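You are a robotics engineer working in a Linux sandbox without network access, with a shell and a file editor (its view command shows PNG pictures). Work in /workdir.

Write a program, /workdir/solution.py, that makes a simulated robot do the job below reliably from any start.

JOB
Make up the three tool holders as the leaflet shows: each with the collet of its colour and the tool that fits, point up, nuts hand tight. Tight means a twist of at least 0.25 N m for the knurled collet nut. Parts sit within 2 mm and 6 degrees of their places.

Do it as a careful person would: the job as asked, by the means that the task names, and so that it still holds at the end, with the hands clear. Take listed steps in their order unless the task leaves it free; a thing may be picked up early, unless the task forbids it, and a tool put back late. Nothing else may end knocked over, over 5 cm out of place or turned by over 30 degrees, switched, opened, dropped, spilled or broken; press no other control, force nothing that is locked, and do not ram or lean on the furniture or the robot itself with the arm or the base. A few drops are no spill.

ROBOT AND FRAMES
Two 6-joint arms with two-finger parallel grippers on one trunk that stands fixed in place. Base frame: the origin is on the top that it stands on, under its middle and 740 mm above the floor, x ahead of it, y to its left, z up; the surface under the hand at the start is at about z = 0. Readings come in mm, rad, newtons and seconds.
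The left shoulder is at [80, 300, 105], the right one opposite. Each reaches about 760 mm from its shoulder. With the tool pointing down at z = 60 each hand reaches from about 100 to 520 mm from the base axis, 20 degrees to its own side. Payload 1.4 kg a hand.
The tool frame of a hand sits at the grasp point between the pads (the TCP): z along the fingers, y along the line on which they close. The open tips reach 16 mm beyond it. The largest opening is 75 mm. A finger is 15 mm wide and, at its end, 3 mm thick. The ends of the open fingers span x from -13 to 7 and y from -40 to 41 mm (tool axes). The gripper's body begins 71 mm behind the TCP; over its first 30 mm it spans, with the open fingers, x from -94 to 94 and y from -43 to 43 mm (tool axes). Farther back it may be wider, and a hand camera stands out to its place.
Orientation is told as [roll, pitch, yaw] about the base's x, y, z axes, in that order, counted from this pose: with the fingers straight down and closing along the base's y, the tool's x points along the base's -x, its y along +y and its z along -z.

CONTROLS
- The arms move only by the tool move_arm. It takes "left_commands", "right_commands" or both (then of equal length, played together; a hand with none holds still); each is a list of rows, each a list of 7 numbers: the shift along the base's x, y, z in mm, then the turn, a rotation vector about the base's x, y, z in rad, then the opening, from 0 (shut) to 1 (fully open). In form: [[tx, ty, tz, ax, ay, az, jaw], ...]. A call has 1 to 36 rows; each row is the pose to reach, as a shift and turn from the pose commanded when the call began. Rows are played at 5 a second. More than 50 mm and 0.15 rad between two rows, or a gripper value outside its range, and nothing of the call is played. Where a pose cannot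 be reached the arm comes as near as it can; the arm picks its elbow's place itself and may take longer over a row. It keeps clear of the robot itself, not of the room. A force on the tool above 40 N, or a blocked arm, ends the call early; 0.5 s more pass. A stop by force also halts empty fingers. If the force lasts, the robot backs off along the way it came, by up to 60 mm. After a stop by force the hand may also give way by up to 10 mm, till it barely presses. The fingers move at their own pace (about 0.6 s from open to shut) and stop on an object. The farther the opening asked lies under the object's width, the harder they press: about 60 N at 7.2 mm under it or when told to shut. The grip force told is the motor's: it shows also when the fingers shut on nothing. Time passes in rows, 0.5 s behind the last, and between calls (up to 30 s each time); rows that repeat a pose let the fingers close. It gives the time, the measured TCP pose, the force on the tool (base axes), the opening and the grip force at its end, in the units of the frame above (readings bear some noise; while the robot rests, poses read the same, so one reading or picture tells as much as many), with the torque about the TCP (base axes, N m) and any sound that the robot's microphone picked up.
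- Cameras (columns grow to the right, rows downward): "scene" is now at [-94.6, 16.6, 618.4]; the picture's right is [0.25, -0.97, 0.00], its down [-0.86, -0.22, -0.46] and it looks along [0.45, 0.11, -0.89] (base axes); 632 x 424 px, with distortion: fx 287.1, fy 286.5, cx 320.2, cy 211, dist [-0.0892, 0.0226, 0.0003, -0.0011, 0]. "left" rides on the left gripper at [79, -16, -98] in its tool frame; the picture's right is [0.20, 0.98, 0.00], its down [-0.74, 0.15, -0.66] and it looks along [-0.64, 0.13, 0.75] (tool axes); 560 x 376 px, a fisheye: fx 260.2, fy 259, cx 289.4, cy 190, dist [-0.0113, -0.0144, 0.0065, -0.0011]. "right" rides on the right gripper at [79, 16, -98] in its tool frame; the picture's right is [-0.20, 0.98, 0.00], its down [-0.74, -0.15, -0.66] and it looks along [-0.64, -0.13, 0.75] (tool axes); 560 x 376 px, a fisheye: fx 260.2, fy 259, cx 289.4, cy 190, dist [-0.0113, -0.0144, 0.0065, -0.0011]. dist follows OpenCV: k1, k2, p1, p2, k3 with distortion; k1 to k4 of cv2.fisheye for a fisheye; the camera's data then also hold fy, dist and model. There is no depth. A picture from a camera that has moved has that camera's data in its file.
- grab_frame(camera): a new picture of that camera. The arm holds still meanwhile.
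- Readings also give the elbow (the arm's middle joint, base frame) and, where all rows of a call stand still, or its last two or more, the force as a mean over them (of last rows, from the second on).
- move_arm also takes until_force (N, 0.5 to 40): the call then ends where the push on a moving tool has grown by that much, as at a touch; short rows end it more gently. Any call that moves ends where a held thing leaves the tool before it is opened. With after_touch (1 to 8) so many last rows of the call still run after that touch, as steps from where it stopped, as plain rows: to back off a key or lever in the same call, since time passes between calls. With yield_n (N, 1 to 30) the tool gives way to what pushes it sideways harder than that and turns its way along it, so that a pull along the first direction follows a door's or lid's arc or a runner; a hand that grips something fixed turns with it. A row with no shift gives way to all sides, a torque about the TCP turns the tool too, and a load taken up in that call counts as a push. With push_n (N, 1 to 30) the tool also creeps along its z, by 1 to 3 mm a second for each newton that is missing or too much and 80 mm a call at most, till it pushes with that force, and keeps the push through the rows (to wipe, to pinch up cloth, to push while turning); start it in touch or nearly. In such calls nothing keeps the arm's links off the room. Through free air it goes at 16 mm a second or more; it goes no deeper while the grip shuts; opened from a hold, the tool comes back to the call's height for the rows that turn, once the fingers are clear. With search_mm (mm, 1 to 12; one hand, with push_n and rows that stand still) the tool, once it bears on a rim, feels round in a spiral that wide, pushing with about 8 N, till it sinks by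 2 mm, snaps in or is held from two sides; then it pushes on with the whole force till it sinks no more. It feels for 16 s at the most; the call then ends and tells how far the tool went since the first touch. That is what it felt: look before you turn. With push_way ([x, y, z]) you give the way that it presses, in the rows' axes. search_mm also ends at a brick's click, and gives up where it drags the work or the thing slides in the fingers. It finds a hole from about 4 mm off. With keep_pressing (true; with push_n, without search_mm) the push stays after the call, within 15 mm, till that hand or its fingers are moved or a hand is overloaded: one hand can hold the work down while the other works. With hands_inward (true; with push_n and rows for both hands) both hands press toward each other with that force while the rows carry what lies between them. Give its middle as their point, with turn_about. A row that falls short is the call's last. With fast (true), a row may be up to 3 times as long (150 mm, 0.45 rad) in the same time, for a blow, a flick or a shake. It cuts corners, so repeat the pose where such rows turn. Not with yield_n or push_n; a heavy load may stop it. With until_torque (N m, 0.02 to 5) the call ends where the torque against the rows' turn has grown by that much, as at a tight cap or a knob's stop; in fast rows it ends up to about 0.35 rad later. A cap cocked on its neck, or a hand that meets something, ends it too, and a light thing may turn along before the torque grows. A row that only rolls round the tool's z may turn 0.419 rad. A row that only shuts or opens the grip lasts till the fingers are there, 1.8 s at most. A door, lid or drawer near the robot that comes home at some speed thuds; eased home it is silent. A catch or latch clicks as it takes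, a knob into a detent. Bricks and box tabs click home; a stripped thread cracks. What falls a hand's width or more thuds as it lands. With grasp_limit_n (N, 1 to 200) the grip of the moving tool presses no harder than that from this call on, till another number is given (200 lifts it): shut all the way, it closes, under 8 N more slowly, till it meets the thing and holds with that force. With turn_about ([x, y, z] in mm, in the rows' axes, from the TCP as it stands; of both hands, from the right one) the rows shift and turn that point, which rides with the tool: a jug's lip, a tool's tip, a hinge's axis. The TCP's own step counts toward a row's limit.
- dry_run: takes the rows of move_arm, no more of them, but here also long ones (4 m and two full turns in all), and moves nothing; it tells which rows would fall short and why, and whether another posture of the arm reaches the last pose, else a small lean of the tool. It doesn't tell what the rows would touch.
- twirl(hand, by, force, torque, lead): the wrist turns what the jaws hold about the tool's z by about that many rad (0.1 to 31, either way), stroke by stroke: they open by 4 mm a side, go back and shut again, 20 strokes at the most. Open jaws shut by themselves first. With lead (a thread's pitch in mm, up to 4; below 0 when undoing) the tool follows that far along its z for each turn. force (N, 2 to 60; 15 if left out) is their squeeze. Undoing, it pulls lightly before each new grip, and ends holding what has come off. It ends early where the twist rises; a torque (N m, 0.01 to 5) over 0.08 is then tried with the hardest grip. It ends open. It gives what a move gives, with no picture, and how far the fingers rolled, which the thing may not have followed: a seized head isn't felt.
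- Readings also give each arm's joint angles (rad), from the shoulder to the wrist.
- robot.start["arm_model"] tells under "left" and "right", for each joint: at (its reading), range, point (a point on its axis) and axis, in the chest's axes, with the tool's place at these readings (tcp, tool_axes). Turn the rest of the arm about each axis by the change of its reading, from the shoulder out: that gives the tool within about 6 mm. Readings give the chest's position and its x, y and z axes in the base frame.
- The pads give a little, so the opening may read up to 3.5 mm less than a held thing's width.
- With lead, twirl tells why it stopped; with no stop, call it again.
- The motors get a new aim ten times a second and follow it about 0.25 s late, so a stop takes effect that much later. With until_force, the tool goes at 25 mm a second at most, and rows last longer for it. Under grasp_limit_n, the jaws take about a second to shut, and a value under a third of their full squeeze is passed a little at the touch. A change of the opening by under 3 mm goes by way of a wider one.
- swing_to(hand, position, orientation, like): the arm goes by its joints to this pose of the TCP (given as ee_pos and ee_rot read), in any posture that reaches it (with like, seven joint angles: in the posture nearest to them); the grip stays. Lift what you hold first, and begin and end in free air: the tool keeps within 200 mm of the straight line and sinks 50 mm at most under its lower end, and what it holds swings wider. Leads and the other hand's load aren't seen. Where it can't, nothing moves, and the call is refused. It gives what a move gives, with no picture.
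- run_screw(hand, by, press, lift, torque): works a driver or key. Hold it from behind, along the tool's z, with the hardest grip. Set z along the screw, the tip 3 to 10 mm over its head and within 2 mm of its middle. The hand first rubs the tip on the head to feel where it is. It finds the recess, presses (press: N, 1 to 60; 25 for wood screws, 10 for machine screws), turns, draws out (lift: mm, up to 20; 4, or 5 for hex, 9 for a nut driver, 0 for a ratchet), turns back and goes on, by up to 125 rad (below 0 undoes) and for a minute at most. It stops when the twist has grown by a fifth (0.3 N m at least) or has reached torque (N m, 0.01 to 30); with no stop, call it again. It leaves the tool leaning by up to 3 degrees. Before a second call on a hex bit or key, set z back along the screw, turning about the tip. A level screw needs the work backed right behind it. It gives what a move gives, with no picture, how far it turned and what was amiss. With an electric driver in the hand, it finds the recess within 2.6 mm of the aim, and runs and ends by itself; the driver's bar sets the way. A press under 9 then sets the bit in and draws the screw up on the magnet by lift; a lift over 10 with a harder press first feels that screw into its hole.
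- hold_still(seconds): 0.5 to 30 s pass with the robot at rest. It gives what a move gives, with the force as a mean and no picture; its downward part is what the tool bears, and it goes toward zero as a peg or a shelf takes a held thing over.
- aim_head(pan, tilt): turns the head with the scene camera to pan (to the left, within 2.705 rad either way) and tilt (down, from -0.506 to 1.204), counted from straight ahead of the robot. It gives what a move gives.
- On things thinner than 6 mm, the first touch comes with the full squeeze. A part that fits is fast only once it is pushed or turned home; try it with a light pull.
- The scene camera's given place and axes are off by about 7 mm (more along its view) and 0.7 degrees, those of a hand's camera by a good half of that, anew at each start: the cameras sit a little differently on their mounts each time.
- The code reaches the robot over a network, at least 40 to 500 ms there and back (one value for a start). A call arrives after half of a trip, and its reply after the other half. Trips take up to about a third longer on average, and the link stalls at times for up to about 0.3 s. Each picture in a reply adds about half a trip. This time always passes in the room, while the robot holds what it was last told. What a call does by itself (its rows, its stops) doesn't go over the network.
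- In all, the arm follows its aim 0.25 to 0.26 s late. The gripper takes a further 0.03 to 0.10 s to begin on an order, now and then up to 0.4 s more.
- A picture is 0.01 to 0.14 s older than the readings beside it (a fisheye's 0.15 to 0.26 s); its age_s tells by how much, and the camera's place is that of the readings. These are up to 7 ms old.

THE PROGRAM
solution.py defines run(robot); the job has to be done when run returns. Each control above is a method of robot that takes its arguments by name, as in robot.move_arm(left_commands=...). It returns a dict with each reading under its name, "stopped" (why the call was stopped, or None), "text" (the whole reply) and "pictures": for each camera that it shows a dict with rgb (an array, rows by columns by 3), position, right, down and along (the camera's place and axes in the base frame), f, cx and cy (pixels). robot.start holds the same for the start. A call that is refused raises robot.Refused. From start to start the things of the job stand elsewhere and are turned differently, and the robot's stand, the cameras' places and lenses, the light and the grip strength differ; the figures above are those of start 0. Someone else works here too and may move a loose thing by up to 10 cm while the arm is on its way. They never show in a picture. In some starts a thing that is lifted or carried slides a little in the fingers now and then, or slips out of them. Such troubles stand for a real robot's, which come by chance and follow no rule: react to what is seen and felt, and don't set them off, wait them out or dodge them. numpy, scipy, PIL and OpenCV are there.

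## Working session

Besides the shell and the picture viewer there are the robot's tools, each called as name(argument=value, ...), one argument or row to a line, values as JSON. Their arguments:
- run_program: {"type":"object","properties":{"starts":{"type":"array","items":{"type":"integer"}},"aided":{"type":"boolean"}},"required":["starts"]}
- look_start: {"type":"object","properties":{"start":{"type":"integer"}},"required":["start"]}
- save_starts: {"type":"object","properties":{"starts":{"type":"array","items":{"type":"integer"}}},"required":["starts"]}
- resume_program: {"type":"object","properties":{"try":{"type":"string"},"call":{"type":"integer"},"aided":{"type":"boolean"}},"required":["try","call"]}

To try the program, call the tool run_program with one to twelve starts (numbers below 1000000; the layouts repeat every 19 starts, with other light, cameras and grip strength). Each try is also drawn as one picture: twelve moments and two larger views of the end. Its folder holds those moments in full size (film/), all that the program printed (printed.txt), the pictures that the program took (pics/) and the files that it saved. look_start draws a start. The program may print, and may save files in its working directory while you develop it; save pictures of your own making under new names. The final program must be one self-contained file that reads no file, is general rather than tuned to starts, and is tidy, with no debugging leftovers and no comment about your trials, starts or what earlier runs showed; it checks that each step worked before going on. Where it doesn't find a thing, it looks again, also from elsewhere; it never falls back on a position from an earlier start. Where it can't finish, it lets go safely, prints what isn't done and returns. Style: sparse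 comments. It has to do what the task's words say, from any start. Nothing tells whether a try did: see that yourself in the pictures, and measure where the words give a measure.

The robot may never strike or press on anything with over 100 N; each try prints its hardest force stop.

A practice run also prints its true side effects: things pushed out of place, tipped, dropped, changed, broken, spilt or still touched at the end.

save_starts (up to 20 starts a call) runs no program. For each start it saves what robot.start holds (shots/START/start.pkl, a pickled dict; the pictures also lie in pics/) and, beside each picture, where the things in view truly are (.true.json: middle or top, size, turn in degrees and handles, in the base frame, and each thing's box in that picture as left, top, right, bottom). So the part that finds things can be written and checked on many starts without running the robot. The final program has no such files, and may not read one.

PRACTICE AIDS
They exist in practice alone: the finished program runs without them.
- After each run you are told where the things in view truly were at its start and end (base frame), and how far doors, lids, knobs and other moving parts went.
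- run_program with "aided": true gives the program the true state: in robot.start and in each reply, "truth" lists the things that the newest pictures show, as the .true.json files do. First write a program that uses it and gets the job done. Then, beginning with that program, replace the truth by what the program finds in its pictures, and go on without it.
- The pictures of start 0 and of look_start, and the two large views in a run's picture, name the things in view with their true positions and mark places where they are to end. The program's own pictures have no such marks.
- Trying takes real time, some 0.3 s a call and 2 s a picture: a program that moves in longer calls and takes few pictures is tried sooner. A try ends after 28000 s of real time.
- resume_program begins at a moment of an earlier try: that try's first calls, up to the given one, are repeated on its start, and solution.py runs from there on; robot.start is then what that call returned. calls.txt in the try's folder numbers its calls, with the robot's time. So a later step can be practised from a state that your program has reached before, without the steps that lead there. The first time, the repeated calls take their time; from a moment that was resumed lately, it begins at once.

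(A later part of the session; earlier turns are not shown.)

```bash
cd /workdir; cat src/f*
```

```text
class Thing:
    def __init__(self, name, shape, pose=None):
        self.name, self.shape, self.pose, self.merit = name, shape, pose, 0.

    @property
    def guesses(self):
        """Where it was last seen, if at all, set level on the bench."""
        return [self.pose.moved(-self.pose.p * UP, swing(self.pose.z, UP))] if self.pose else []


class Part(Thing):
    """A collet, tool or nut. `holder` is set while it sits on one, `slot` while it stands in the tool block."""

    def __init__(self, kind, colour=None):
        shape = NUT if kind == 'nut' else (COLLETS if kind == 'collet' else TOOLS)[colour]
        super().__init__(kind if colour is None else f'{kind} for the {colour} holder', shape)
        self.kind, self.colour, self.width = kind, colour, np.ceil(2 * shape.radius)
        self.tint = colour if kind == 'collet' else dict(red='yellow', blue='pale').get(colour, 'dark')
        self.waist = UP * dict(collet=28, tool=shape.height / 2, nut=10)[kind]
        self.tilts = dict(collet=(0, 1.44, np.pi), tool=(0, np.pi / 2), nut=(0, np.pi / 2, np.pi))[kind]
        self.holder = self.slot = self.last = None
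        self.turned = 0.

    def lose(self):
        self.last, self.pose, self.holder, self.turned = self.pose or self.last, None, None, 0.

    @property
    def place(self):
        return self.pose(self.waist)

    def resting(self, place, axis=UP, tilt=None):
        """Its pose with the waist over a place that it stands or lies on, pointing about that way."""
        tilt = tilt or min(self.tilts, key=lambda tilt: abs(tilt - angle(axis, UP)))
        R = rot(UP * np.arctan2(axis[1], axis[0]) * (0 < tilt < np.pi)) @ rot((0, tilt, 0))
        return Pose(place - R @ self.waist * (1, 1, 0) - UP * (self.shape.profile @ R[2, ::2]).min(), R)

    @property
    def level(self):
        return Pose(self.pose.p, self.resting(self.pose.p, self.pose.z).R)

    @property
    def guesses(self):
        poses = [self.resting(self.place * (1, 1, 0) + z * UP, self.pose.z) for z in LEVELS if self.pose]
        return sorted(poses, key=lambda pose: norm(pose.p - self.pose.p))[:1]

    def span(self, hold):
        return self.shape.height if abs(hold.z[1]) > .7 else self.width

    def opening(self, hold):
        return self.span(hold) + (16 if self.pose.z[2] > .5 else 10)

    def freedoms(self, pose, shift, rise=2.):
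        return on_bench(shift, shift * norm(pose.z[:2]) / self.shape.height, rise)


class Sighting:
    """A shape fitted to a picture, from a first pose and within the given freedoms (6 by n)."""

    def __init__(self, pic, shape, pose, freedoms, others=(), pivot=None):
        eye, view = pic.pose.p, pic.pose.inv()
        placed = lambda x: pose.moved(*(freedoms @ x).reshape(2, 3), pivot)
        others = [t for t in others if norm(np.cross(unit(pose.p - eye), t.pose(UP * t.shape.height / 2) - eye))
                  < t.shape.radius + t.shape.height / 2 + shape.radius + shape.height]

        def outline(x):
            edges = shape.edges(placed(x), eye)
            for thing in others:
                edges = edges[~thing.shape.hides(thing.pose, eye, edges.X, .3)]
            return edges.placed(placed(x).inv())

        self.fit = best_fit(pic, lambda x: view @ placed(x), outline, freedoms.shape[1])
        self.pose, self.score = placed(self.fit.x), self.fit.score


def on_bench(shift, turn=0., rise=2.):
    return np.diag([shift, shift, rise, .004, .004, turn])


def silhouette(pic, pose, pieces):
    mask = np.zeros_like(pic.free)
    for piece in pieces:
        X = pic.pose.local(pose(piece))
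        if (X[:, 2] > 5).any():
            fill(mask, pic.lens(X[X[:, 2] > 5]))
    return mask


def painted(pic, part, pose):
    """The pixels that have a part's colour; of a collet that is the ring at its top."""
    pieces, bare = part.shape.pieces(), 3 * (part.kind == 'collet')
    before = pieces[:bare] if pose.local(pic.pose.p)[2] < part.waist[2] else []
    return silhouette(pic, pose, pieces[bare:]) > silhouette(pic, pose, before)


def paint(pic, part, pose, clear):
    """How well a part's colour fills its outline, and how much of it shows just outside."""
    inside = painted(pic, part, pose)
    width = int(np.sqrt(inside.sum()) / 10) + 1
    around = grown(inside, 2 * width + 1) & ~grown(inside, width) & clear
    tint = pic.tints[part.tint]
    return tint[inside & clear].sum() / ((inside & clear).sum() + 3), tint[around].sum() / (around.sum() + 3)


def fluting(pic, tool, pose):
    """From -1 to 1: how much rougher a tool at that pose looks near its point than near its other end."""
    across = unit(np.cross(pose.z, pose.p - pic.pose.p)) * tool.shape.radius * np.c_[[-.5, 0, .5]]
    lines = [pose(UP * np.arange(z, z + 17, 2)[:, None, None]) + across for z in (4, tool.shape.height - 21)]
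    shank, point = (np.abs(np.diff(sample(pic.tone, pic.project(X)), axis=0)).mean() for X in lines)
    return (point - shank) / (point + shank + .1)


def peaks(score, floor, apart, most):
    score, found = score.copy(), []
    while len(found) < most and score.max() > floor:
        i, j = np.unravel_index(score.argmax(), score.shape)
        found.append((i, j))
        score[max(i - apart, 0):i + apart + 1, max(j - apart, 0):j + apart + 1] = floor
    return found


def standing_out(layer, known, inner, outer):
    """Mean of a top view under one stencil less its mean under another, where it is known."""
    spread = lambda image, k: cv2.filter2D(image.astype(np.float32), -1, k.astype(np.float32), borderType=0)
    means = [spread(layer * known, k) / (spread(known, k) + .12 * k.sum()) for k in (inner, outer)]
    return 1.12 * (means[0] - means[1])


class Scene:
    """What is known of the bench."""

    CENTRE, HALF = (310, 0), (400, 850)

    def __init__(self, arms):
        self.arms, self.fixture = arms, None
        self.fixed = [Thing('post', POST_FOOT, Pose()), Thing('post', POST, Pose(R=rot((0, -.44, 0))))]
        self.feet = {arm: Thing('arm', ARM_FOOT, Pose(arm.base * (1, 1, 0))) for arm in arms}
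        self.fixed += [Thing('arm plate', ARM_PLATE, foot.pose) for foot in self.feet.values()]
        self.holders, self.ghosts = {}, []
        self.leaflet = Thing('leaflet', LEAFLET)
        self.tool_block, self.collet_block = Thing('tool block', TOOL_BLOCK), Thing('collet block', COLLET_BLOCK)
        self.collets, self.tools = ({c: Part(kind, c) for c in COLOURS} for kind in ('collet', 'tool'))
        self.nuts = [Part('nut') for _ in COLOURS]

    @property
    def parts(self):
        return [*self.collets.values(), *self.tools.values(), *self.nuts]

    def things(self, *but):
        everything = [*self.fixed, *self.feet.values(), *self.holders.values(), self.leaflet, self.tool_block,
                      self.collet_block, *self.parts]
        return [t for t in everything if t.pose is not None and t not in but]

    def clear_of(self, pic, things):
        mask = np.zeros_like(pic.free)
        for thing in things:
            mask |= silhouette(pic, thing.pose, thing.shape.pieces())
        return (pic.free > 0) & ~grown(mask, 2)

    def hide_arms(self, pic, arms):
        for arm in arms:
            X, r = arm.body(arm.q, arm.gap)
            X = pic.pose.local(X)
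            ahead = X[:, 2] > .3 * norm(X)
            X, r = X[ahead], r[ahead] + np.where((r[ahead] < 50) & (not arm.views), 22, 6)
            sizes = norm(pic.lens(X + r[:, None] * unit(np.cross(X, UP))) - pic.lens(X))
            for (u, v), size in zip(pic.lens(X), sizes):
                cv2.circle(pic.free, (int(u), int(v)), int(size) + 1, 0, -1)

    def spots(self, pic, tint, radius, heights, clear, centre, half):
        """Places where something round of that colour seems to be."""
        step = max(2., radius / 7)
        places = grid(centre, half, step)
        pixels = [pic.project(places + UP * z) for z in heights]
        seen = [sample(clear.astype(np.uint8), uv, cv2.INTER_NEAREST) > 0 for uv in pixels]
        layer = np.min([np.where(s, sample(pic.tints[tint], uv), 1) for s, uv in zip(seen, pixels)], 0)
        n = int(1.6 * radius / step) + 1
        r = norm(grid((0, 0), n * step, step))
        score = standing_out(layer, np.any(seen, 0), r < radius, (r > radius + 3) & (r < n * step))
        return [places[ij] for ij in peaks(score, .25, int(1.5 * radius / step), 10)]

    def slabs(self, pic, height, inner, outer, angles, clear, centre, half, most):
        """Poses at which a pale patch matches stencils, given as (x from, x to, half length)."""
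        places = grid(centre, half, 5)
        uv = pic.project(places + UP * height)
        layer, known = sample(pic.tints['pale'], uv), sample(clear.astype(np.uint8), uv, cv2.INTER_NEAREST)
        cells, scores = grid((0, 0), 5 * (int(np.hypot(outer[0], outer[2]) / 5) + 1), 5), []
        for a in angles:
            x, y, _ = np.moveaxis(cells @ rot(UP * a), -1, 0)
            within = [(x > x0) & (x < x1) & (np.abs(y) < h) for x0, x1, h in (inner, outer)]
            scores.append(standing_out(layer, known, within[0], within[1] & ~within[0]))
        best = np.argmax(scores, 0)
        return [Pose(places[ij], rot(UP * angles[best[ij]])) for ij in peaks(np.max(scores, 0), .4, 10, most)]

    def find_fixture(self, pic):
        bands = [self.spots(pic, c, 10, (70,), pic.free > 0, self.CENTRE, self.HALF) for c in COLOURS]
        bands = [(p + 14 * unit((p - pic.pose.p) * (1, 1, 0)), i) for i, spots in enumerate(bands) for p in spots]
        guesses = []
        for (a, i), (b, j) in combinations(bands, 2):
            apart, turn = norm(a - b), np.arctan((b - a)[0] / ((a - b)[1] + 1e-9))
            middles = [a, b] if abs(apart - 100) < 16 else [(a + b) / 2] if abs(apart - 200) < 18 else []
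            guesses += [Pose(middle, rot(UP * turn)) for middle in middles if i != j]
        given, best = pic.pose, 100
        for guess in guesses:
            placed = lambda x: guess.moved(x[:3] * 8, UP * x[3] * .03)
            fit = best_fit(pic, lambda x: given.inv() @ placed(x),
                           lambda x: fixture_edges(Pose(), placed(x).local(given.p)), 4)
            ring = Edges.circle(70 * UP, 16.5, 3).X
            ring = ring[ring[:, 0] < -8]
            seen = np.array([[sample(pic.tints[c], pic.project(pose(ring))).mean() for c in COLOURS]
                             for pose in holder_poses(placed(fit.x))])
            order = max(permutations(range(3)), key=lambda order: seen[range(3), order].sum())
            if fit.score > .58 and fit.count > best and np.median(seen[range(3), order]) > .25:
                best, found, colours = fit.count, placed(fit.x), [COLOURS[i] for i in order]
        if best == 100:
            return False
        self.fixture = Pose(found.p * (1, 1, 0), found.R)
        poses = holder_poses(self.fixture)
        self.holders = {c: Thing(f'{c} holder', HOLDER, pose) for c, pose in zip(colours, poses)}
        self.fixed += [Thing('plate', PLATE, self.fixture)] + [Thing('lug', LUG, p @ Pose((34, 0, 0))) for p in poses]
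        return True

    def register(self, pic, doubt, extra=()):
        """Corrects a picture's pose by the fixture; gives the result's covariance if it worked."""
        guess, wide = pic.pose, np.sqrt(np.trace(doubt[3:, 3:]))
        others = [t for t in self.things() if isinstance(t, Part) or t is self.tool_block] + list(extra)
        root = 1.5 * np.linalg.cholesky(doubt)
        camera = lambda x: guess.moved(*(root @ x).reshape(2, 3))

        def outline(x):
            eye = camera(x).p
            edges = fixture_edges(self.fixture, eye)
            for thing in others:
                edges = edges[~thing.shape.hides(thing.pose, eye, edges.X, 1)]
            return edges

        effort = (4, (7, 6, 5, 4, 3, 2, 1.5, 1.5)) if wide > .03 else (1, (4, 3, 2, 1.5, 1.5))
        fit = best_fit(pic, lambda x: camera(x).inv(), outline, 6, *effort)
        pic.fit = fit  #D
        if fit.score > .45 and fit.count > 80:
            pic.pose = camera(fit.x)
            return root @ np.linalg.inv(fit.info / 4 + .05 * np.eye(6)) @ root.T

    def find_leaflet(self, pic):
        guesses = self.slabs(pic, 0, (0, 25, 210), (-25, 25, 235), np.arange(-1.2, 1.2, .05), pic.free > 0,
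                             self.CENTRE, self.HALF, 3)
        leaflet = self.leaflet
        fits = [Sighting(pic, LEAFLET, g, on_bench(15, .04, 4)) for g in guesses + leaflet.guesses]
        fits = [f for f in fits if f.score > .5 and f.fit.count > max(40, .8 * leaflet.merit)]
        if fits:
            best = max(fits, key=lambda f: f.fit.count)
            leaflet.pose, leaflet.merit = best.pose, max(leaflet.merit, best.fit.count)

    def slot_tints(self, pic, block):
        """For each slot of a tool block at that pose, how much it looks like each tool."""
        seen = []
        for slot in TOOL_SLOTS:
            uv = pic.project(block(slot + UP * np.arange(28., 62, 2)[:, None]))
            seen.append([(sample(pic.tints[t.tint], uv) * pic.shows(uv)).mean() for t in self.tools.values()])
        return np.array(seen)

    def find_blocks(self, pic, centre=CENTRE, half=HALF):
        others = self.things(self.tool_block, self.collet_block, *self.tools.values())
        clear = self.clear_of(pic, [t for t in others if not isinstance(t, Part)])
        guesses = self.slabs(pic, 18, (-28, 28, 85), (-48, 48, 107), np.arange(-1.55, 1.6, .1), clear, centre, half, 4)
        known = self.tool_block.guesses + self.collet_block.guesses
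        fits = [Sighting(pic, shape, guess, on_bench(8, .06), others)
                for guess in known + guesses for shape in (TOOL_BLOCK, COLLET_BLOCK) if self.in_reach(guess.p)]
        full, empty = (sorted((f for f in some if min(f.fit.share(0), f.fit.share(1)) > .45 and f.fit.count > 30),
                              key=lambda f: -f.fit.count) for some in (fits[::2], fits[1::2]))
        empty = [f for f in empty if f.fit.share(2) > .6]
        if empty:
            self.collet_block.pose = empty[0].pose
        full = [f for f in full if all(norm(f.pose.p - g.p) > 50 for g in self.collet_block.guesses)]
        return any(self.set_tool_block(pic, f.pose) for f in full)

    def set_tool_block(self, pic, pose):
        """Takes a new pose for the tool block, unless it is far from the old one and the tools don't show in it."""
        before, seen = self.tool_block.pose, self.slot_tints(pic, pose)
        if before and pose.R[:, 0] @ before.R[:, 0] < 0:
            pose, seen = pose.moved(turn=UP * np.pi), seen[::-1]
        jump = norm(pose(TOOL_SLOTS) - before(TOOL_SLOTS)).max() if before else np.inf
        slots = [tool.slot for tool in self.tools.values()]
        if before is None or jump > 130 and None not in slots:
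            slots = max(permutations(range(3)), key=lambda order: seen[order, range(3)] @ (2, 1, .2))
        elif jump > 130:
            return False
        if jump > 20 and any(seen[slot, i] < .3 for i, slot in enumerate(slots[:2]) if slot is not None):
            return False
        self.tool_block.pose = pose
        for tool, slot in zip(self.tools.values(), slots):
            if slot is not None:
                tool.slot, tool.pose = slot, Pose(pose(TOOL_SLOTS[slot]))
        return True

    def find_in_slots(self, pic, tool):
        """Looks whether a lost tool has dropped into a slot right under it."""
        for slot, place in enumerate(self.tool_block.pose(TOOL_SLOTS)):
            if norm((place - tool.last.p)[:2]) < 50 and all(other.slot != slot for other in self.in_block):
                seen = Sighting(pic, tool.shape, Pose(place), on_bench(.4, rise=.05), self.things())
                if seen.score > (.33 if tool.tint == 'pale' else .5) and seen.fit.count > 12:
                    tool.slot, tool.pose = slot, seen.pose

    @property
    def in_block(self):
        return [tool for tool in self.tools.values() if tool.slot is not None]

    def in_reach(self, place):
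        return min(norm(place - foot.pose.p) for foot in self.feet.values()) < 640

    def ground(self, place):
        """Height of what a part would rest on there."""
        return max([0] + [t.shape.height for t in self.things() if t.shape in (PLATE, COLLET_BLOCK, TOOL_BLOCK)
                          and t.shape.distance(t.pose, [place * (1, 1, 0) + 6 * UP])[0] < 0])

    def fallen(self, pic, part, clear):
        """Poses in which a part, whichever way up, could explain a patch of its colour."""
        _, _, stats, middles = cv2.connectedComponentsWithStats(np.uint8((pic.tints[part.tint] > .5) & clear))
        places = pic.on_plane(middles, 12)
        usual = dict(collet=350, tool=.8 * part.width * part.shape.height, nut=1300)[part.kind]
        odd = np.abs(np.log(stats[:, cv2.CC_STAT_AREA] * (norm(places - pic.pose.p) / pic.f[0]) ** 2 / usual))
        near = lambda place: norm((place - part.last.p)[:2]) < 170 if part.kind == 'tool' else self.in_reach(place)
        for uv in [middles[i] for i in np.argsort(odd) if odd[i] < 1.6 and near(places[i])][:5]:
            poses = []
            for axis, z in product([UP, -UP, *map(heading, SPINS[::1 if part.kind == 'tool' else 2])], LEVELS):
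                under = lambda uv: pic.on_plane(uv, part.resting(z * UP, axis)(part.waist)[2]) * (1, 1, 0) + z * UP
                if self.ground(under(uv)) == z:
                    pixels = np.argwhere(painted(pic, part, part.resting(under(uv), axis)))[:, ::-1]
                    poses.append(part.resting(under(2 * uv - np.r_[pixels, [uv]].mean(0)), axis))
            fills = np.array([np.subtract(*paint(pic, part, pose, clear)) for pose in poses])
            yield from (poses[i] for i in np.argsort(-fills)[:10] if fills[i] > max(.25, .6 * fills.max()))

    def sightings(self, pic, parts, centre=CENTRE, half=HALF):
        """Where loose parts of one shape show, the best first."""
        part, others = parts[0], self.things(*parts)
        alike = [t for t in others if t in self.holders.values() or getattr(t, 'tint', None) == part.tint]
        bare = self.clear_of(pic, others)
        clear = self.clear_of(pic, alike) if part.tint in COLOURS else bare
        astray = any(p.last and (pic.fisheye or not p.pose) for p in parts)
        guesses = list(self.fallen(pic, part, clear)) if astray else []
        if part.kind != 'tool':
            radius, heights = (20, (3, 19)) if part.kind == 'nut' else (12, (27, 32))
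            guesses += [part.resting(place, axis) for axis in (UP, -UP)[:1 + (astray and part.kind == 'nut')]
                        for place in self.spots(pic, part.tint, radius, heights, clear, centre, half)]
        guesses += [g for p in parts for g in p.guesses if all(norm(g.p - other.p) > 5 for other in guesses)]
        found = []
        for guess in (g for g in guesses if self.in_reach(g.p)):
            seen = Sighting(pic, part.shape, guess, part.freedoms(guess, 5), others, guess(part.waist))
            seen.place, fill = seen.pose(part.waist), np.subtract(*paint(pic, part, seen.pose, clear))
            uv = pic.project(Edges.circle(seen.place * (1, 1, 0), 45, 6).X)
            bench = sample(pic.tints['bench'], uv)[sample(bare.astype(np.uint8), uv, cv2.INTER_NEAREST) > 0]
            room = min(t.shape.distance(t.pose, [seen.pose(10 * UP)])[0] for t in others)
            seen.merit = seen.score + fill - .3 * sum(norm(seen.place - p) < 15 for p in self.ghosts)
            seen.merit += .3 * fluting(pic, part, seen.pose) if part.kind == 'tool' else 0
            seen.why = np.array([seen.score, fill, bench.sum() / (len(bench) + 1), room, seen.fit.count])  #D
            LOG is None and TRIED.append(seen)  #D
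            if min(seen.score, fill) > .45 and seen.merit > .9 and bench.sum() > .3 * len(bench) + 1 and room > 2:
                found.append(seen)
        found.sort(key=lambda seen: -seen.merit)
        return [s for i, s in enumerate(found) if all(angle(s.place - pic.pose.p, t.place - pic.pose.p)
                                                      > 20 / norm(s.place - pic.pose.p) for t in found[:i])]

    def free_places(self, part, near):
        """Open places on the bench, the best first."""
        places = grid(near, 240, 20)
        points = places.reshape(-1, 3)
        room = np.min([t.shape.distance(t.pose, points + 10 * UP) for t in self.things(part)], 0)
        merit = np.where((room > 45) & (points[:, 0] > 90), np.minimum(room, 90) - .25 * norm(points - near), -999)
        return [places[ij] for ij in peaks(merit.reshape(places.shape[:2]), -999, 3, 8)]

    def doubt(self, part):
        """Forgets where a part is, and trusts later sightings at that place less."""
        self.ghosts.append(part.place)
        part.lose()

    def loose(self, parts):
        return [p for p in parts if p.holder is None and all(p is not arm.held for arm in self.arms)]

    def notice(self, pic, centre=CENTRE, half=HALF):
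        """Updates the places of the loose things from a picture, and gives the parts that it shows."""
        shown = []
        if self.find_blocks(pic, centre, half):
            for tool in self.tools.values():
                if pic.fisheye and tool.last and not tool.pose:
                    self.find_in_slots(pic, tool)
            shown = self.in_block
        for group in [*([part] for part in self.parts if part.kind != 'nut' and part.slot is None), self.nuts]:
            loose = [part for part in self.loose(group) if part.kind != 'tool' or part.last and pic.fisheye]
            found = self.sightings(pic, loose, centre, half)[:len(loose)] if loose else []
            apart = np.array([[norm(s.place - p.place) if p.pose else 150 for s in found] for p in loose])
            for i, j in zip(*linear_sum_assignment(np.sqrt(apart))) if found else ():
                part, seen = loose[i], found[j]
                if apart[i, j] < 30 and angle(part.pose.z, seen.pose.z) > .05 and not pic.fisheye:
                    continue
                if apart[i, j] <= 150 or seen.merit > part.merit:
                    part.pose, part.merit = seen.pose, seen.merit
                    shown.append(part)
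        return shown
```

```bash
cd /workdir; cat src/g* src/h*
```

```text
TILTS = (.2, 0, .35, .5, -.2, .65, -.4, .8, 1.)


def stance(arm, yaw, radius, height, pitch=0.):
    place = arm.base * (1, 1, 0) + radius * heading(yaw) + height * UP
    return arm.solve(Pose(place, rot(yaw * UP) @ rot((0, -pitch, 0)) @ DOWN))


def hold_of(part, tilt, depth=20):
    """Pose of a part in the tool frame, when the fingers meet its axis at an angle and pass it by `depth` at most."""
    R = DOWN @ rot((0, tilt, 0))
    pad = np.array([-3., 0, 4] if part.kind == 'nut' else [-1., 0, 8])
    beyond, _, along = (([(7.2, 0, 16), (-4.7, 0, 16)] - pad) @ R).T
    height = dict(nut=3.5, collet=17, tool=part.shape.height - 29)[part.kind] - along.min()
    if abs(tilt) > 2:
        height = part.shape.height - 3.5 - along.max()
    excess = max((beyond * np.sign(tilt)).max() - depth, 0)
    return Pose(pad + R @ (excess * np.sign(tilt), 0, -height), R)


def holds(part, start, end):
    """Ways to hold a part from one pose to another, each with its cost."""
    before, after = angle(start.z, UP), angle(end.z, UP)
    if before + after < .5:
        return [(hold_of(part, tilt), 2 * (tilt - .15) ** 2) for tilt in TILTS]
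    tilts = [(sign * ((before + after) / 2 + more), 4 * more ** 2)
             for more in (0, .06, -.06, .12, .22, -.3, .35, .5) for sign in (1, -1)]
    ways = [(hold_of(part, tilt, part.shape.radius - 1), cost) for tilt, cost in tilts]
    if abs(before - after) < .5 and part.kind != 'tool':
        ways += [(hold_of(part, sign * (before + more), 4.5), 1) for more in (0, .3, -.3, .55, -.55) for sign in (1, -1)]
        endwise = [DOWN @ rot((sign * np.pi / 2, 0, 0)) for sign in (1, -1)]
        ways += [(Pose((-1, 0, 9) - R[:, 2] * part.shape.height / 2, R), .5) for R in endwise]
    return ways


def hand_at(place, spin, hold):
    return place @ Pose(R=rot(spin * UP)) @ hold.inv()


class Room:
    """The free space of one arm, while the other one is at rest. The hand stays high until the tools are found."""

    def __init__(self, scene, arm, gap, skip=()):
        self.arm, self.gap = arm, gap
        self.things = scene.things(scene.feet[arm], arm.held, *skip)
        self.centres = np.array([t.pose(UP * t.shape.height / 2) for t in self.things])
        self.sizes = np.array([np.hypot(t.shape.radius, t.shape.height / 2) for t in self.things])
        other, = (a for a in scene.arms if a is not arm)
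        self.other = other.body(other.rest, other.gap)
        self.load, self.floor = np.zeros((0, 4)), 0 if scene.tool_block.pose else 95

    def at(self, q):
        """Least distance to anything; the fingertips may come nearer than the rest."""
        X, r = self.arm.body(q, self.gap)
        r = r + np.clip(.7 * (r - 6), 0, np.where(r < 20, 9, 5))
        least = min(self.arm.leeway(q, self.gap), 4 * (X[:, 2] - r - self.floor * (r < 55)).min())
        X, r = np.r_[X, self.arm.real(q)(self.load[:, :3])], np.r_[r, self.load[:, 3]]
        least = min(least, (norm(X[:, None] - self.other[0]) - r[:, None] - self.other[1]).min() - 10, 60)
        bounds = (norm(X[:, None] - self.centres) - r[:, None]).min(0) - self.sizes
        for i in np.argsort(bounds):
            if bounds[i] < least:
                thing = self.things[i]
                least = min(least, (thing.shape.distance(thing.pose, X) - r).min())
        return least

    def cost(self, poses):
        """How awkward it is to take these poses one after another; infinite if the arm can't."""
        qs = []
        if abs(poses[0].R[2, 1]) > .6:
            return np.inf
        for pose in poses:
            qs.append(self.arm.solve(pose))
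            if self.arm.slack(qs[-1]) < .04 or abs(qs[-1][4]) > 1.2:
                return np.inf
        room = min(map(self.at, qs))
        if room < 1:
            return np.inf
        slack, side, roll = min(map(self.arm.slack, qs)), *np.abs(qs).max(0)[4:]
        failed = sum(2 * ramp(norm(turn), .8, 0) for shift, turn in map(poses[0].to, self.arm.shunned)
                     if norm(shift) < 20)
        return 3 * ramp(room, 20, 0) ** 2 + 1.5 * ramp(slack, .2, .04) ** 2 + .5 * side ** 2 + .1 * roll ** 2 + failed

    def hidden(self, point, eye, grow):
        near = norm(np.cross(self.centres - eye, unit(point - eye))) < self.sizes + grow
        return any(t.shape.distance(t.pose, [point])[0] > grow + 2 and t.shape.hides(t.pose, eye, [point], grow)[0]
                   for t in compress(self.things, near))

    def vantage(self, point, distance, dislike, margin):
        """Motor angles from which the hand's camera has a good view of a point."""
        arm, options = self.arm, []
        for spin, pitch, aside, far in product(SPINS, (-.3, 0, .2, .45, .7), (-.5, 0, .5), (.85, 1, 1.25, 1.6, 2.2)):
            R = rot(spin * UP) @ rot((0, -pitch, 0)) @ DOWN
            eye = point - far * distance * R @ unit((-.39, aside, .92))
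            q = arm.solve(Pose(eye - R @ (79, 0, -98), R))
            if arm.slack(q) > .04 and abs(q[4]) < 1.1:
                cost = 2 * abs(np.log(far)) + 3 * abs(aside) + (pitch < 0) + .2 * q[4] ** 2 + .05 * q[5] ** 2
                options.append((cost + dislike(q, eye), q, eye))
        for _, q, eye in sorted(options, key=lambda option: option[0]):
            if self.at(q) > margin and not self.hidden(point, eye, 13):
                return q
        raise Trouble('there is no place to look from')

    def route(self, start, end, margin):
        """Motor angles along a free way between two postures; a load is kept upright if it can be."""
        arm = self.arm

        def upright(q):
            pose = arm.real(q)
            return arm.solve(pose.moved(turn=swing((pose @ arm.hold).z, UP)))

        manners = [(np.copy, margin, 300), (np.copy, margin / 2, 600)]
        if arm.held:
            shape = arm.held.shape
            heights = np.linspace(min(shape.radius, 11), shape.height - min(shape.radius, 11), 6)
            self.load = np.c_[arm.hold(heights[:, None] * UP), np.full(6, 1.1 * shape.radius)]
            if max(angle((arm.real(q) @ arm.hold).z, UP) for q in (start, end)) < .12:
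                manners.insert(0, (upright, .8 * margin, 200))
        for manner in manners:
            if path := self.connect(start, end, *manner):
                return path
        raise Trouble('there is no free way for the arm')

    def connect(self, start, end, posture, margin, tries):
        arm, ends = self.arm, [(q, self.at(q) - 2) for q in (start, end)]
        span = lambda a, b: norm((b - a) * arm.LEVERS)
        steps = lambda a, b: np.linspace(a, b, int(span(a, b) / 18) + 2)[1:]
        slack = min(.02, arm.slack(start) - .01)

        def allowed(q):
            return arm.slack(q) > slack and self.at(q) > min(margin, *(room + .12 * span(q, e) for e, room in ends))

        free = lambda a, b: all(allowed(posture(q)) for q in [*steps(a, b)[::-4], *steps(a, b)])
        chance, high = np.random.default_rng(0), stance(arm, 0, 250, 260, .75)
        trees, whole = ([[start]], [[end]]), [start, end] if free(start, end) else None
        for i in range(tries):
            if whole:
                return [posture(q) for a, b in zip(whole, whole[1:]) for q in steps(a, b)][:-1] + [end]
            mine, theirs = trees[i % 2], trees[1 - i % 2]
            path = mine[0 if i < 12 else chance.integers(len(mine))]
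            q = path[-1] + (high - path[-1]) * (0, 1, 1, 1, 1, 1) * ((i // 2 + 1) / 6 if i < 12 else chance.random())
            q = posture(q + chance.normal(size=6) * (.3, .25, .3, .3, .2, .6) * (i >= 12) * chance.random())
            if free(path[-1], q):
                mine.append(path + [q])
                for back in sorted(theirs, key=lambda back: span(back[-1], q))[:3]:
                    if not whole and free(q, back[-1]):
                        whole = (mine[-1] + back[::-1])[::-1 if i % 2 else 1]


class Rig:
    """The robot at its bench: looks, and moves one arm at a time through free space."""

    HEAD_DOUBT = np.diag([5, 5, 10, .009, .009, .009]) ** 2

    def __init__(self, robot):
        self.robot = robot
        self.arms = [Arm(robot, name) for name in HANDS]
        self.scene = Scene(self.arms)

    def other(self, arm):
        return self.arms[arm is self.arms[0]]

    def look(self, arm):
        """Takes a picture by hand; where it shows the fixture, the arm learns where it really is."""
        trim, arm.trim = arm.trim, Pose()
        pic = arm.picture()
        self.scene.hide_arms(pic, [self.other(arm)])
        play, doubt = arm.camera_doubt(arm.q)
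        covariance = self.scene.register(pic, play + doubt)
        if covariance is None:
            arm.trim, pic.pose = trim, trim @ pic.pose
        else:
            arm.learn(lambda error: np.r_[pic.pose.to(arm.real(arm.q, error) @ arm.mount(error))], play + covariance)
            arm.trim = pic.pose @ (arm.tool @ arm.mount()).inv()
            arm.views += 1
        pic.anchored = covariance is not None
        return pic

    def glance(self, data=None):
        """Brings the scene up to date from the head's camera."""
        scene, pic = self.scene, Picture(data or self.robot.grab_frame(camera='scene')['pictures']['scene'])
        scene.hide_arms(pic, self.arms)
        if scene.fixture or scene.find_fixture(pic):
            scene.register(pic, self.HEAD_DOUBT)
            scene.find_leaflet(pic)
            scene.notice(pic)
        return pic

    def travel(self, arm, q, gap=None):
        self.park(self.other(arm))
        self.drive(arm, q, gap)

    def drive(self, arm, q, gap=None):
        room = Room(self.scene, arm, max(gap or 0, arm.gap))
        path = room.route(arm.joints(arm.aim), q, 25 if arm.views else 45)
        arm.trim, arm.lead = Pose(), arm.FRICTION.copy()
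        arm.play(arm.paced(path, 28 if arm.held else 38) + [q], gap)

    def park(self, arm):
        if norm(arm.rest - arm.q) > .15:
            self.drive(arm, arm.rest)

    def stand_back(self):
        for arm in self.arms:
            self.park(arm)

    def view(self, arm, point, dislike):
        room = Room(self.scene, arm, arm.OPENING)
        self.travel(arm, room.vantage(point, 210, dislike, 25 if arm.views else 45), arm.OPENING)
        return self.look(arm)

    def view_anew(self, arm, point, eyes):
        """Looks at a point from a place that is not yet in the list, and adds it."""
        pic = self.view(arm, point, lambda q, eye: sum(ramp(norm(eye - e), 150, 0) for e in eyes))
        eyes.append(pic.pose.p)
        return pic

    def calibrate(self, arm):
        """Looks at the fixture with the wrist bent in different ways."""
        nearest = min((h.pose.p for h in self.scene.holders.values()), key=lambda p: norm(p - arm.base))
        for wrist in ((0, 0, 0), (-.3, .5, 1.2), (-1.1, 0, 0), (-.3, -.5, -1.2), (-.5, 0, 0), (0, 0, .6), (0, 0, -.6)):
            if arm.views < 4:
                pic = self.view(arm, nearest + 60 * UP, lambda q, eye: norm((q[3:] - wrist) * (3, 2, 1)))
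                if pic.anchored:
                    self.scene.notice(pic)
        if arm.views < 2:
            raise Trouble(f'the {arm.name} camera does not find the fixture')

    def survey(self):
        scene = self.scene
        self.glance(self.robot.start['pictures']['scene'])
        for pan, tilt in ((0, 1.), (-.4, .9), (.4, .9), (0, 1.2)):
            if not (scene.fixture and scene.leaflet.pose):
                self.robot.aim_head(pan=pan, tilt=tilt)
                self.glance()
        if not scene.fixture:
            raise Trouble('the holders are not to be seen')
        self.robot.aim_head(pan=0, tilt=1.05)
        for arm in self.arms:
            self.calibrate(arm)
            arm.rest = stance(arm, 1.5 * arm.side, 230, 230, .55)
            self.park(arm)
        self.search(scene.tools['red'])

    def search(self, part):
        """Looks for a part from one place after another, beginning where it was last."""
        scene, eyes = self.scene, []
        places = [arm.base * (1, 1, 0) + r * heading(a * arm.side) for r, a in
                  ((160, .7), (330, .7), (240, 1.7), (300, -.2), (230, -1.1), (450, -.5), (480, .2))
                  for arm in self.arms[::-1]]
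        places += [scene.fixture((x, y, 0)) for x in (110, -110) for y in (-100, 100)]
        if part.last:
            places = sorted([part.last.p * (1, 1, 0)] * 2 + places, key=lambda p: norm(p - part.last.p))
        self.stand_back()
        for place in places:
            self.glance()
            if part.pose is None:
                with suppress(Trouble):
                    arm = min(self.arms, key=lambda arm: norm(arm.base - place))
                    scene.notice(self.view_anew(arm, place + 15 * UP, eyes))
            if part.pose:
                return
        raise DeadEnd(f'the {part.name} is nowhere to be seen')
```

```bash
cd /workdir; cat src/i*
```

```text
class Target:
    """Where a part is to go: its pose there, from how far above it comes, and what it may touch."""

    def __init__(self, pose, rise=40., skip=()):
        self.pose, self.rise, self.skip = pose, rise, skip


class Job(Rig):
    NUDGES = [(sign * x, sign * y, 0) for x, y in ((0, 0), (.4, 0), (1.2, 0), (0, .8), (2.4, 0), (3.8, 0))
              for sign in (1, -1)]
    TWIST = .6

    def __init__(self, robot):
        super().__init__(robot)
        self.tight, self.troubles = set(), {}

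    def stack(self, colour):
        return [self.scene.holders[colour], *(p for p in self.scene.parts if p.holder == colour)]

    def on(self, colour, kind):
        return next((p for p in self.scene.parts if (p.holder, p.kind) == (colour, kind)), None)

    def over(self, colour, height):
        return Pose(self.scene.holders[colour].pose.p + height * UP)

    def seat(self, kind, colour):
        stack = self.stack(colour)
        top = max(t.pose.p[2] + t.shape.height for t in stack)
        return Target(self.over(colour, SEATS[kind]), top + (26 if kind == 'tool' else 16) - SEATS[kind], stack)

    def access(self, arm, part, hold, target):
        """The cost and the spin of the best way down to a target with that hold."""
        room = Room(self.scene, arm, part.opening(hold), [part, *target.skip])
        grasps = [hand_at(target.pose, spin, hold) for spin in SPINS]
        costs = [room.cost([g.moved(f * target.rise * UP) for f in (0, 1, .5)]) for g in grasps]
        waist, best = target.pose(UP * min(part.shape.height - 8, 28)), (np.inf, 0.)
        for cost, i in sorted(zip(costs, range(len(costs)))):
            if cost < best[0]:
                eyes = [grasps[i](arm.given_mount.p) + rise * UP for rise in (0, target.rise)]
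                best = min(best, (cost + sum(room.hidden(waist, eye, 4) for eye in eyes), SPINS[i]))
        return best

    def plan(self, part, start, target):
        """The cost, arm, hold and spin of the best pick from which the part can go to the target."""
        best = np.inf, None, None, None
        for (hold, cost), arm in product(holds(part, start, target.pose), self.arms):
            if cost < best[0]:
                more, spin = self.access(arm, part, hold, Target(start))
                cost += more
            if cost < best[0]:
                cost += self.access(arm, part, hold, target)[0]
            if cost < best[0]:
                best = cost, arm, hold, spin
        return best

    def stops(self, part, places):
        """Poses to set a part down in. One that is upside down is let go before it lies quite level."""
        tilt = 1.8 if part.pose.z[2] < -.5 else None
        lying = [part.resting(place, heading(a), tilt) for place in places for a in SPINS[::5]]
        return [part.resting(place) for place in places] + lying

    def choose(self, part, seat):
        """The best pick, and the free place on the bench to take the part to first if that is easier."""
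        cost, *pick = self.plan(part, part.level, seat)
        stop, upright = None, part.pose.z[2] > .5
        for pose in self.stops(part, self.scene.free_places(part, (240, 0, 0))[:4]) if part.slot is None else ():
            if cost > (4 if part.kind == 'tool' else 1.5) and (pose.z[2] > .5 or not upright):
                first, *other = self.plan(part, part.level, Target(pose))
                settled = part.resting(pose(part.waist) * (1, 1, 0), pose.z)
                if first + 1 < cost and (both := first + 1 + self.plan(part, settled, seat)[0]) < cost:
                    cost, pick, stop = both, other, Target(pose)
        return cost, pick, stop

    def fetch(self, part, seat):
        cost, pick, stop = self.choose(part, seat)
        if cost == np.inf:
            self.scene.doubt(part)
            raise Trouble('it is out of reach')
        LOG and print('PLAN', part.name, cost, pick[0].name, angle(pick[1].z, -UP), pick[2], part.pose.p, stop and stop.pose.p)  #D
        self.pick(part, *pick)
        if stop:
            self.set_down(pick[0], stop)

    def set_down(self, arm, target):
        part = arm.held
        spin = self.access(arm, part, arm.hold, target)[1]
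        at = lambda rise: hand_at(target.pose.moved(rise * UP), spin, arm.hold)
        self.travel(arm, arm.solve(at(40)))
        self.regard(arm)
        arm.settle(at(7), 1.5, 8)
        arm.go(at(-4), 2, free=False)
        self.release(arm)
        part.pose = part.last = Pose(part.pose.p * (1, 1, 0) + target.pose.p * UP, target.pose.R)
        arm.go(at(40), 8, free=False)

    def measure(self, pic, part, shift):
        """Fits a part that rests somewhere near its known pose, and tells whether it shows there."""
        scene, start, rise = self.scene, part.guesses[0], .5
        if part in scene.in_block:
            level, = scene.tool_block.guesses
            block = Sighting(pic, TOOL_BLOCK, level, on_bench(3, .03, .25), scene.things(scene.tool_block))
            if block.score > .4:
                scene.set_tool_block(pic, block.pose)
            start, shift, rise = part.pose, .5, .05
        seen = Sighting(pic, part.shape, start, part.freedoms(start, shift, rise), scene.things(part))
        LOG and print('measure', part.name, seen.score, seen.pose.p - start.p, LOG.off(part, seen.pose))  #D
        if seen.score > .3:
            part.pose = seen.pose
        return seen.score > .3 or part in scene.in_block and block.score > .4

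    def pick(self, part, arm, hold, spin):
        scene, expected, gap = self.scene, part.pose, part.opening(hold)
        at = lambda rise: hand_at(part.level.moved(rise * UP), spin, hold)
        arm.shunned.append(at(0))
        self.travel(arm, arm.solve(at(40)), gap)
        if part not in scene.notice(self.look(arm), expected.p, 170):
            scene.doubt(part)
            raise Trouble('it is not where it was')
        arm.shunned.pop()
        shifted = norm(part.pose.p - expected.p) > 18 or angle(part.pose.z, expected.z) > .3
        if shifted or Room(scene, arm, gap, [part]).cost([at(1), at(20)]) == np.inf:
            raise Trouble('it stands elsewhere')
        try:
            arm.settle(at(35), 1.5)
            arm.settle(at(4), 1.5, 8)
            if not self.measure(self.look(arm), part, 3):
                raise Trouble('it is not where it was')
            if part.place[2] < 9:  # so thin that the fingertips have to bear on the bench
                arm.settle(at(2), .7)
                arm.go(at(-2), 2, free=False)
            else:
                arm.settle(at(0), .7)
            arm.grip(0)
            if not arm.spans(part, hold):
                raise Trouble('the fingers did not close on it')
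            self.measure(self.look(arm), part, 1.5)
        except Trouble:
            arm.shunned.append(at(0))
            arm.grip(gap)
            arm.go(arm.tool.moved(max(at(40).p[2] - arm.tool.p[2], 2) * UP), free=False)
            raise
        arm.held, arm.hold, part.slot = part, arm.tool.inv() @ part.pose @ Pose(R=rot(spin * UP)), None
        arm.go(arm.tool.moved(44 * UP), 5, free=False)
        self.regard(arm)

    def regard(self, arm):
        """Looks where the hand is and how the part sits in it. A tool's slide shows too faintly; it is felt."""
        part, pic = arm.held, self.look(arm)
        pose, pad, side, none = arm.load, arm.tool(6 * UP), arm.tool.R[:, 1], np.zeros(3)
        ray = unit(pose.p - pic.pose.p)
        across = np.c_[np.r_[.4 * side, none], np.r_[.4 * np.cross(ray, side), none], np.r_[none, .01 * ray]]
        fitted = lambda guess: Sighting(pic, part.shape, guess, across, self.scene.things(part), pad)
        if part.kind == 'tool':
            pic.free &= self.scene.clear_of(pic, [t for colour in COLOURS for t in self.stack(colour)])
        best = fitted(pose)
        while part.kind != 'tool':
            guesses = [best.pose.moved(-by * best.pose.z) for by in range(-4, 21, 2)]
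            guesses += [best.pose.moved(turn=by * side, about=best.pose(UP * part.waist))
                        for by in np.arange(-.8, .81, .1) if best.score < .4]
            other = max(map(fitted, guesses), key=lambda seen: seen.score)
            if other.score < best.score + .08:
                break
            best = other
        LOG and print('regard', best.score, (pose.inv() @ best.pose).p, 'SLID' * bool(norm(pose.p - best.pose.p) > 1.8), LOG.off(part, best.pose))  #D
        part.pose, arm.hold = best.pose, arm.tool.inv() @ best.pose

    def touch(self, arm, height):
        """The held part bears on a face at that height: it has slid, or its distance from the camera was misjudged."""
        load, eye = arm.load, (arm.tool @ arm.mount()).p
        end = eye + (load.p - eye) * (height - eye[2]) / (load.p[2] - eye[2])
        if arm.held.kind == 'tool' and load.p[2] > height + 2 or angle(eye - load.p, UP) > 1.2:
            end = load((height - load.p[2]) * UP)
        gripped = load(load.local(arm.tool(6 * UP)) * UP)
        LOG and print('touch', end - load.p, 'SLID' * bool(load.p[2] > height + 2))  #D
        arm.hold = arm.tool.inv() @ load.moved(end - load.p, swing(load.z, gripped - end))

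    def put(self, arm, colour):
        part, target = arm.held, self.seat(arm.held.kind, colour)
        try:
            self.insert(arm, colour, target)
            self.release(arm)
        except Trouble:
            if part.pose or norm((part.last.p - target.pose.p)[:2]) > 40:
                raise
            arm.grip(part.width + 13)  # it may have dropped into place
        part.pose, part.holder = target.pose, colour
        arm.go(self.above(arm, arm.tool), 8, free=False)
        self.check(arm, part)

    def insert(self, arm, colour, target):
        """Lowers the held part into its seat; where it catches on the rim, tries again a little to the side."""
        part = arm.held
        mouth, high = MOUTHS[part.kind], SEATS[part.kind] + target.rise
        within, entered, floor = dict(collet=(.8, 91, 81), tool=(.45, 101, 79), nut=(.6, 97, 90))[part.kind]
        cost, spin = self.access(arm, part, arm.hold, target)
        if cost == np.inf:
            self.put_away(arm)
            raise Trouble('the holder is out of reach with this hold')
        at = lambda height: hand_at(self.over(colour, height), spin, arm.hold)
        self.travel(arm, arm.solve(at(high)))
        self.regard(arm)
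        arm.settle(at(high), 1.5)
        hover = mouth + (16 if part.kind == 'tool' else 3)
        try:
            for attempt, nudge in enumerate(self.NUDGES):
                aim = lambda height: at(height).moved(rot(spin * UP) @ nudge)
                astray = lambda: norm((arm.load.p - (aim(0) @ arm.hold).p)[:2])
                for _ in range(3):
                    arm.settle(aim(hover), within, 6)
                    self.regard(arm)
                    if astray() < 1.6 * within:
                        break
                LOG and print('hover', nudge, arm.load.p - self.over(colour, 0).p, arm.force)  #D
                if part.kind != 'collet':
                    arm.lower(aim, hover, floor, 8)
                elif arm.lower(aim, hover, entered, 3, 4 + attempt / 2):  # pressed on the rim, it would swing
                    arm.lower(aim, entered, floor, 8)
                if arm.load.p[2] < entered and astray() < 7:
                    break
                if part.kind != 'nut' and arm.load.p[2] > mouth - 6 and astray() < 4:
                    self.touch(arm, mouth - .3)
                hover = mouth + 3
                arm.go(arm.tool.moved(UP * max(hover + 1 - arm.load.p[2], 2)), 4, free=False)
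            else:
                raise Trouble('it does not go in')
        except Trouble:
            if arm.held:
                arm.go(arm.tool.moved(UP * max(high - arm.load.p[2], 2)), 6, free=False)
            raise

    def put_away(self, arm):
        """Sets down what the hand holds, on a free place nearby."""
        if arm.held:
            places = self.scene.free_places(arm.held, arm.tool.p * (1, 1, 0))
            targets = [Target(pose) for pose in self.stops(arm.held, places)]
            costs = [self.access(arm, arm.held, arm.hold, target)[0] - 2 * target.pose.z[2] for target in targets]
            if min(costs) == np.inf:
                raise Trouble('there is no place to set it down')
            self.set_down(arm, targets[np.argmin(costs)])

    def release(self, arm):
        part, arm.held = arm.held, None
        arm.play([arm.q])
        arm.grip(part.span(arm.hold) + 13)

    def above(self, arm, pose):
        """A pose up and back from a grasp, as far as the arm allows."""
        ways = [pose.moved(rise * UP - back * pose.z) for rise, back in ((20, 25), (0, 40), (26, 0), (0, 25), (0, 10))]
        return next((way for way in ways if arm.slack(arm.solve(way)) > .025), ways[-1])

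    def shows(self, pic, part):
        """How far above its supposed place a part on a holder shows; None if it is not there."""
        others = self.scene.things(part)
        seen = Sighting(pic, part.shape, part.pose, on_bench(.3, rise=3), others)
        if part.kind == 'tool':
            ring = Edges.circle(self.over(part.holder, MOUTHS['tool']).p, 8.5, 1).X
            behind = part.shape.hides(part.pose, pic.pose.p, ring, -1.5)
            tint = sample(pic.tints[part.holder], pic.project(ring))
            there = seen.score > .45 or tint[behind].sum() < .4 * tint[~behind].mean() * behind.sum()
            LOG and print('ring', tint[behind].mean(), tint[~behind].mean())  #D
        else:
            there = seen.score > .35 and paint(pic, part, seen.pose, pic.free > 0)[0] > .3
        LOG and print('check', part.name, seen.score, paint(pic, part, seen.pose, pic.free > 0)[0], seen.pose.p - part.pose.p, LOG.off(part, seen.pose))  #D
        return seen.pose.p[2] - part.pose.p[2] if there and pic.anchored else None

    def check(self, arm, part):
        """Makes sure that a part sits where it should, looking from other sides in case of doubt."""
        eyes, heights = [(arm.tool @ arm.mount()).p], []
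        for _ in range(3):
            pic = self.view_anew(arm, part.place, eyes) if heights else self.look(arm)
            heights.append(self.shows(pic, part))
            if heights[-1] is not None and abs(heights[-1]) < 2:
                return
        if heights.count(None) > 1:
            part.lose()
            raise Trouble('it is not on the holder')
        raise Trouble('it does not sit at its height')

    def strokes(self, nut):
        """The arm, hold and first and last spin of the longest easy stroke round a nut."""
        best = 0, None
        for tilt, arm in product(TILTS, self.arms):
            hold, room = hold_of(nut, tilt), Room(self.scene, arm, nut.width + 14, self.stack(nut.holder))
            grasps = [hand_at(self.over(nut.holder, NUT_HOME - 3), spin, hold) for spin in SPINS]
            easy = np.array([room.cost([g, g.moved(35 * UP)]) < 1.6 for g in grasps] * 2)
            for i in np.flatnonzero(easy[1:len(SPINS) + 1] & ~easy[:len(SPINS)]):
                span = min(np.argmin(easy[i + 1:]) - 1, 20) * (SPINS[1] - SPINS[0])
                merit = min(span, 2.6) * (1 - .5 * abs(tilt)) * (1 - norm(nut.pose.p - arm.base) / 3000)
                middle, half = SPINS[(i + 1) % len(SPINS)] + span / 2, min(span, 2.8) / 2
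                if merit > best[0]:
                    best = merit, (arm, hold, middle + half, middle - half)
        if best[1] is None:
            raise Trouble('there is no room to turn it')
        return best[1]

    def tighten(self, nut):
        colour, gap = nut.holder, nut.width + 14
        arm, hold, first, last = self.strokes(nut)
        LOG and print('strokes', arm.name, angle(hold.z, -UP), first, last)  #D
        middle = (first + last) / 2
        at = lambda spin, sunk=0: hand_at(nut.pose.moved(-sunk * UP), spin, hold)
        spin = lambda: middle + rotvec(arm.tool.R @ at(middle).R.T)[2]
        twist = lambda: (arm.torque + np.cross(arm.tool.p - nut.pose.p, arm.force) / 1000)[2]

        def arc(end, step=.11, sunk=0):
            return [arm.solve(at(s, sunk)) for s in np.linspace(spin(), end, int(abs(end - spin()) / step) + 2)]

        def turn():
            """Runs the nut down briskly while there is thread left, and feels its way near the end."""
            before, left = spin(), (SEATS['nut'] - NUT_HOME) / THREAD_LEAD - .8 - nut.turned
            by, step, sunk, torque = (left, .11, 3, .6) if left > .3 else (.3, .04, 1, .3)
            if arm.follow(arc(max(last, before - by), step, sunk), free=False, until_torque=torque) or twist() > .25:
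                for goal in spin() - .03 * np.arange(1, 8):
                    LOG and print('  twist', twist(), goal, spin(), arm.force)  #D
                    if twist() >= self.TWIST:
                        break
                    arm.play(arc(goal, sunk=1)[1:])
            nut.turned += before - spin()
            nut.pose = self.over(colour, max(NUT_HOME, SEATS['nut'] - nut.turned * THREAD_LEAD))
            LOG and print('  stroke', nut.turned, twist(), arm.force, (arm.tool @ hold).p - self.over(colour, 0).p)  #D

        arm.shunned.append(at(middle))
        self.travel(arm, arm.solve(self.above(arm, at(middle))), gap)
        arm.shunned.pop()
        self.look(arm)
        arm.settle(self.above(arm, at(middle)), 2)
        arm.settle(at(middle), 1.5, 8)
        try:
            for _ in range(120):
                if not arm.spans(nut, hold) or spin() < last + .1:
                    arm.play([arm.q] * 2, gap)
                    arm.follow(arc(first))
                    arm.settle(at(first), 1.3)
                    arm.grip(0)
                    if not arm.spans(nut, hold):
                        raise Trouble('the fingers did not close on it')
                turn()
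                if twist() >= self.TWIST:
                    break
            else:
                raise Trouble('it turns without getting tight')
            LOG and print('TIGHT', nut.turned, twist())  #D
        finally:
            arm.play([arm.q] * 2, gap)
            arm.follow(arc(middle))
            arm.go(self.above(arm, arm.tool), 8, free=False)
        nut.pose = self.over(colour, NUT_HOME)
        self.check(arm, nut)
        self.tight.add(colour)

    def share(self, parts, colour):
        """Which of several like parts a holder gets, so that all have short ways to go."""
        parts = [p for p in parts if p.pose]
        colours = [colour] + [c for c in COLOURS if c != colour and not self.on(c, parts[0].kind)][:len(parts) - 1]
        ways = [[norm(p.pose.p - self.over(c, 0).p) ** 2 for p in parts] for c in colours]
        return parts[linear_sum_assignment(ways)[1][0]]

    def fit(self, kind, colour):
        """One attempt at getting a part of that kind onto a holder."""
        scene = self.scene
        if not any(arm.held for arm in self.arms) and not self.on(colour, kind):
            parts = scene.loose(dict(collet=[scene.collets[colour]], tool=[scene.tools[colour]], nut=scene.nuts)[kind])
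            self.glance()
            if not any(part.pose for part in parts):
                self.search(parts[0])
            self.fetch(self.share(parts, colour), self.seat(kind, colour))
        for arm in self.arms:
            if arm.held:
                self.put(arm, colour)
        if kind == 'nut' and self.on(colour, kind):
            self.tighten(self.on(colour, kind))

    def done(self, kind, colour):
        return colour in self.tight if kind == 'nut' else self.on(colour, kind) is not None

    def step(self, kind, colour):
        """Tries a step until it is done or has failed too often."""
        for _ in range(8):
            try:
                self.fit(kind, colour)
            except Trouble as trouble:
                LOG and print('TROUBLE', kind, colour, trouble)  #D
                self.troubles[colour] = trouble
                if isinstance(trouble, DeadEnd):
                    break
            if self.done(kind, colour):
                break
        for arm in self.arms:
            self.put_away(arm)

    def lacking(self, colour):
        return next((kind for kind in SEATS if not self.done(kind, colour)), None)

    def work(self):
        """Goes through the leaflet's steps, and a second time for whatever was left over."""
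        for _, kind, colour in product(range(2), SEATS, COLOURS):
            if self.lacking(colour) == kind:
                self.scene.ghosts.clear()
                self.step(kind, colour)


def run(robot):
    job = Job(robot)
    try:
        job.survey()
        job.work()
    except Trouble as trouble:
        print(f'Stopped early: {trouble}.')
    for arm, action in product(job.arms, (job.put_away, job.park)):
        with suppress(Trouble):
            action(arm)
    for colour in filter(job.lacking, COLOURS):
        print(f'Not done: the {colour} holder, from its {job.lacking(colour)} on '
              f'({job.troubles.get(colour, "not begun")}).')
```

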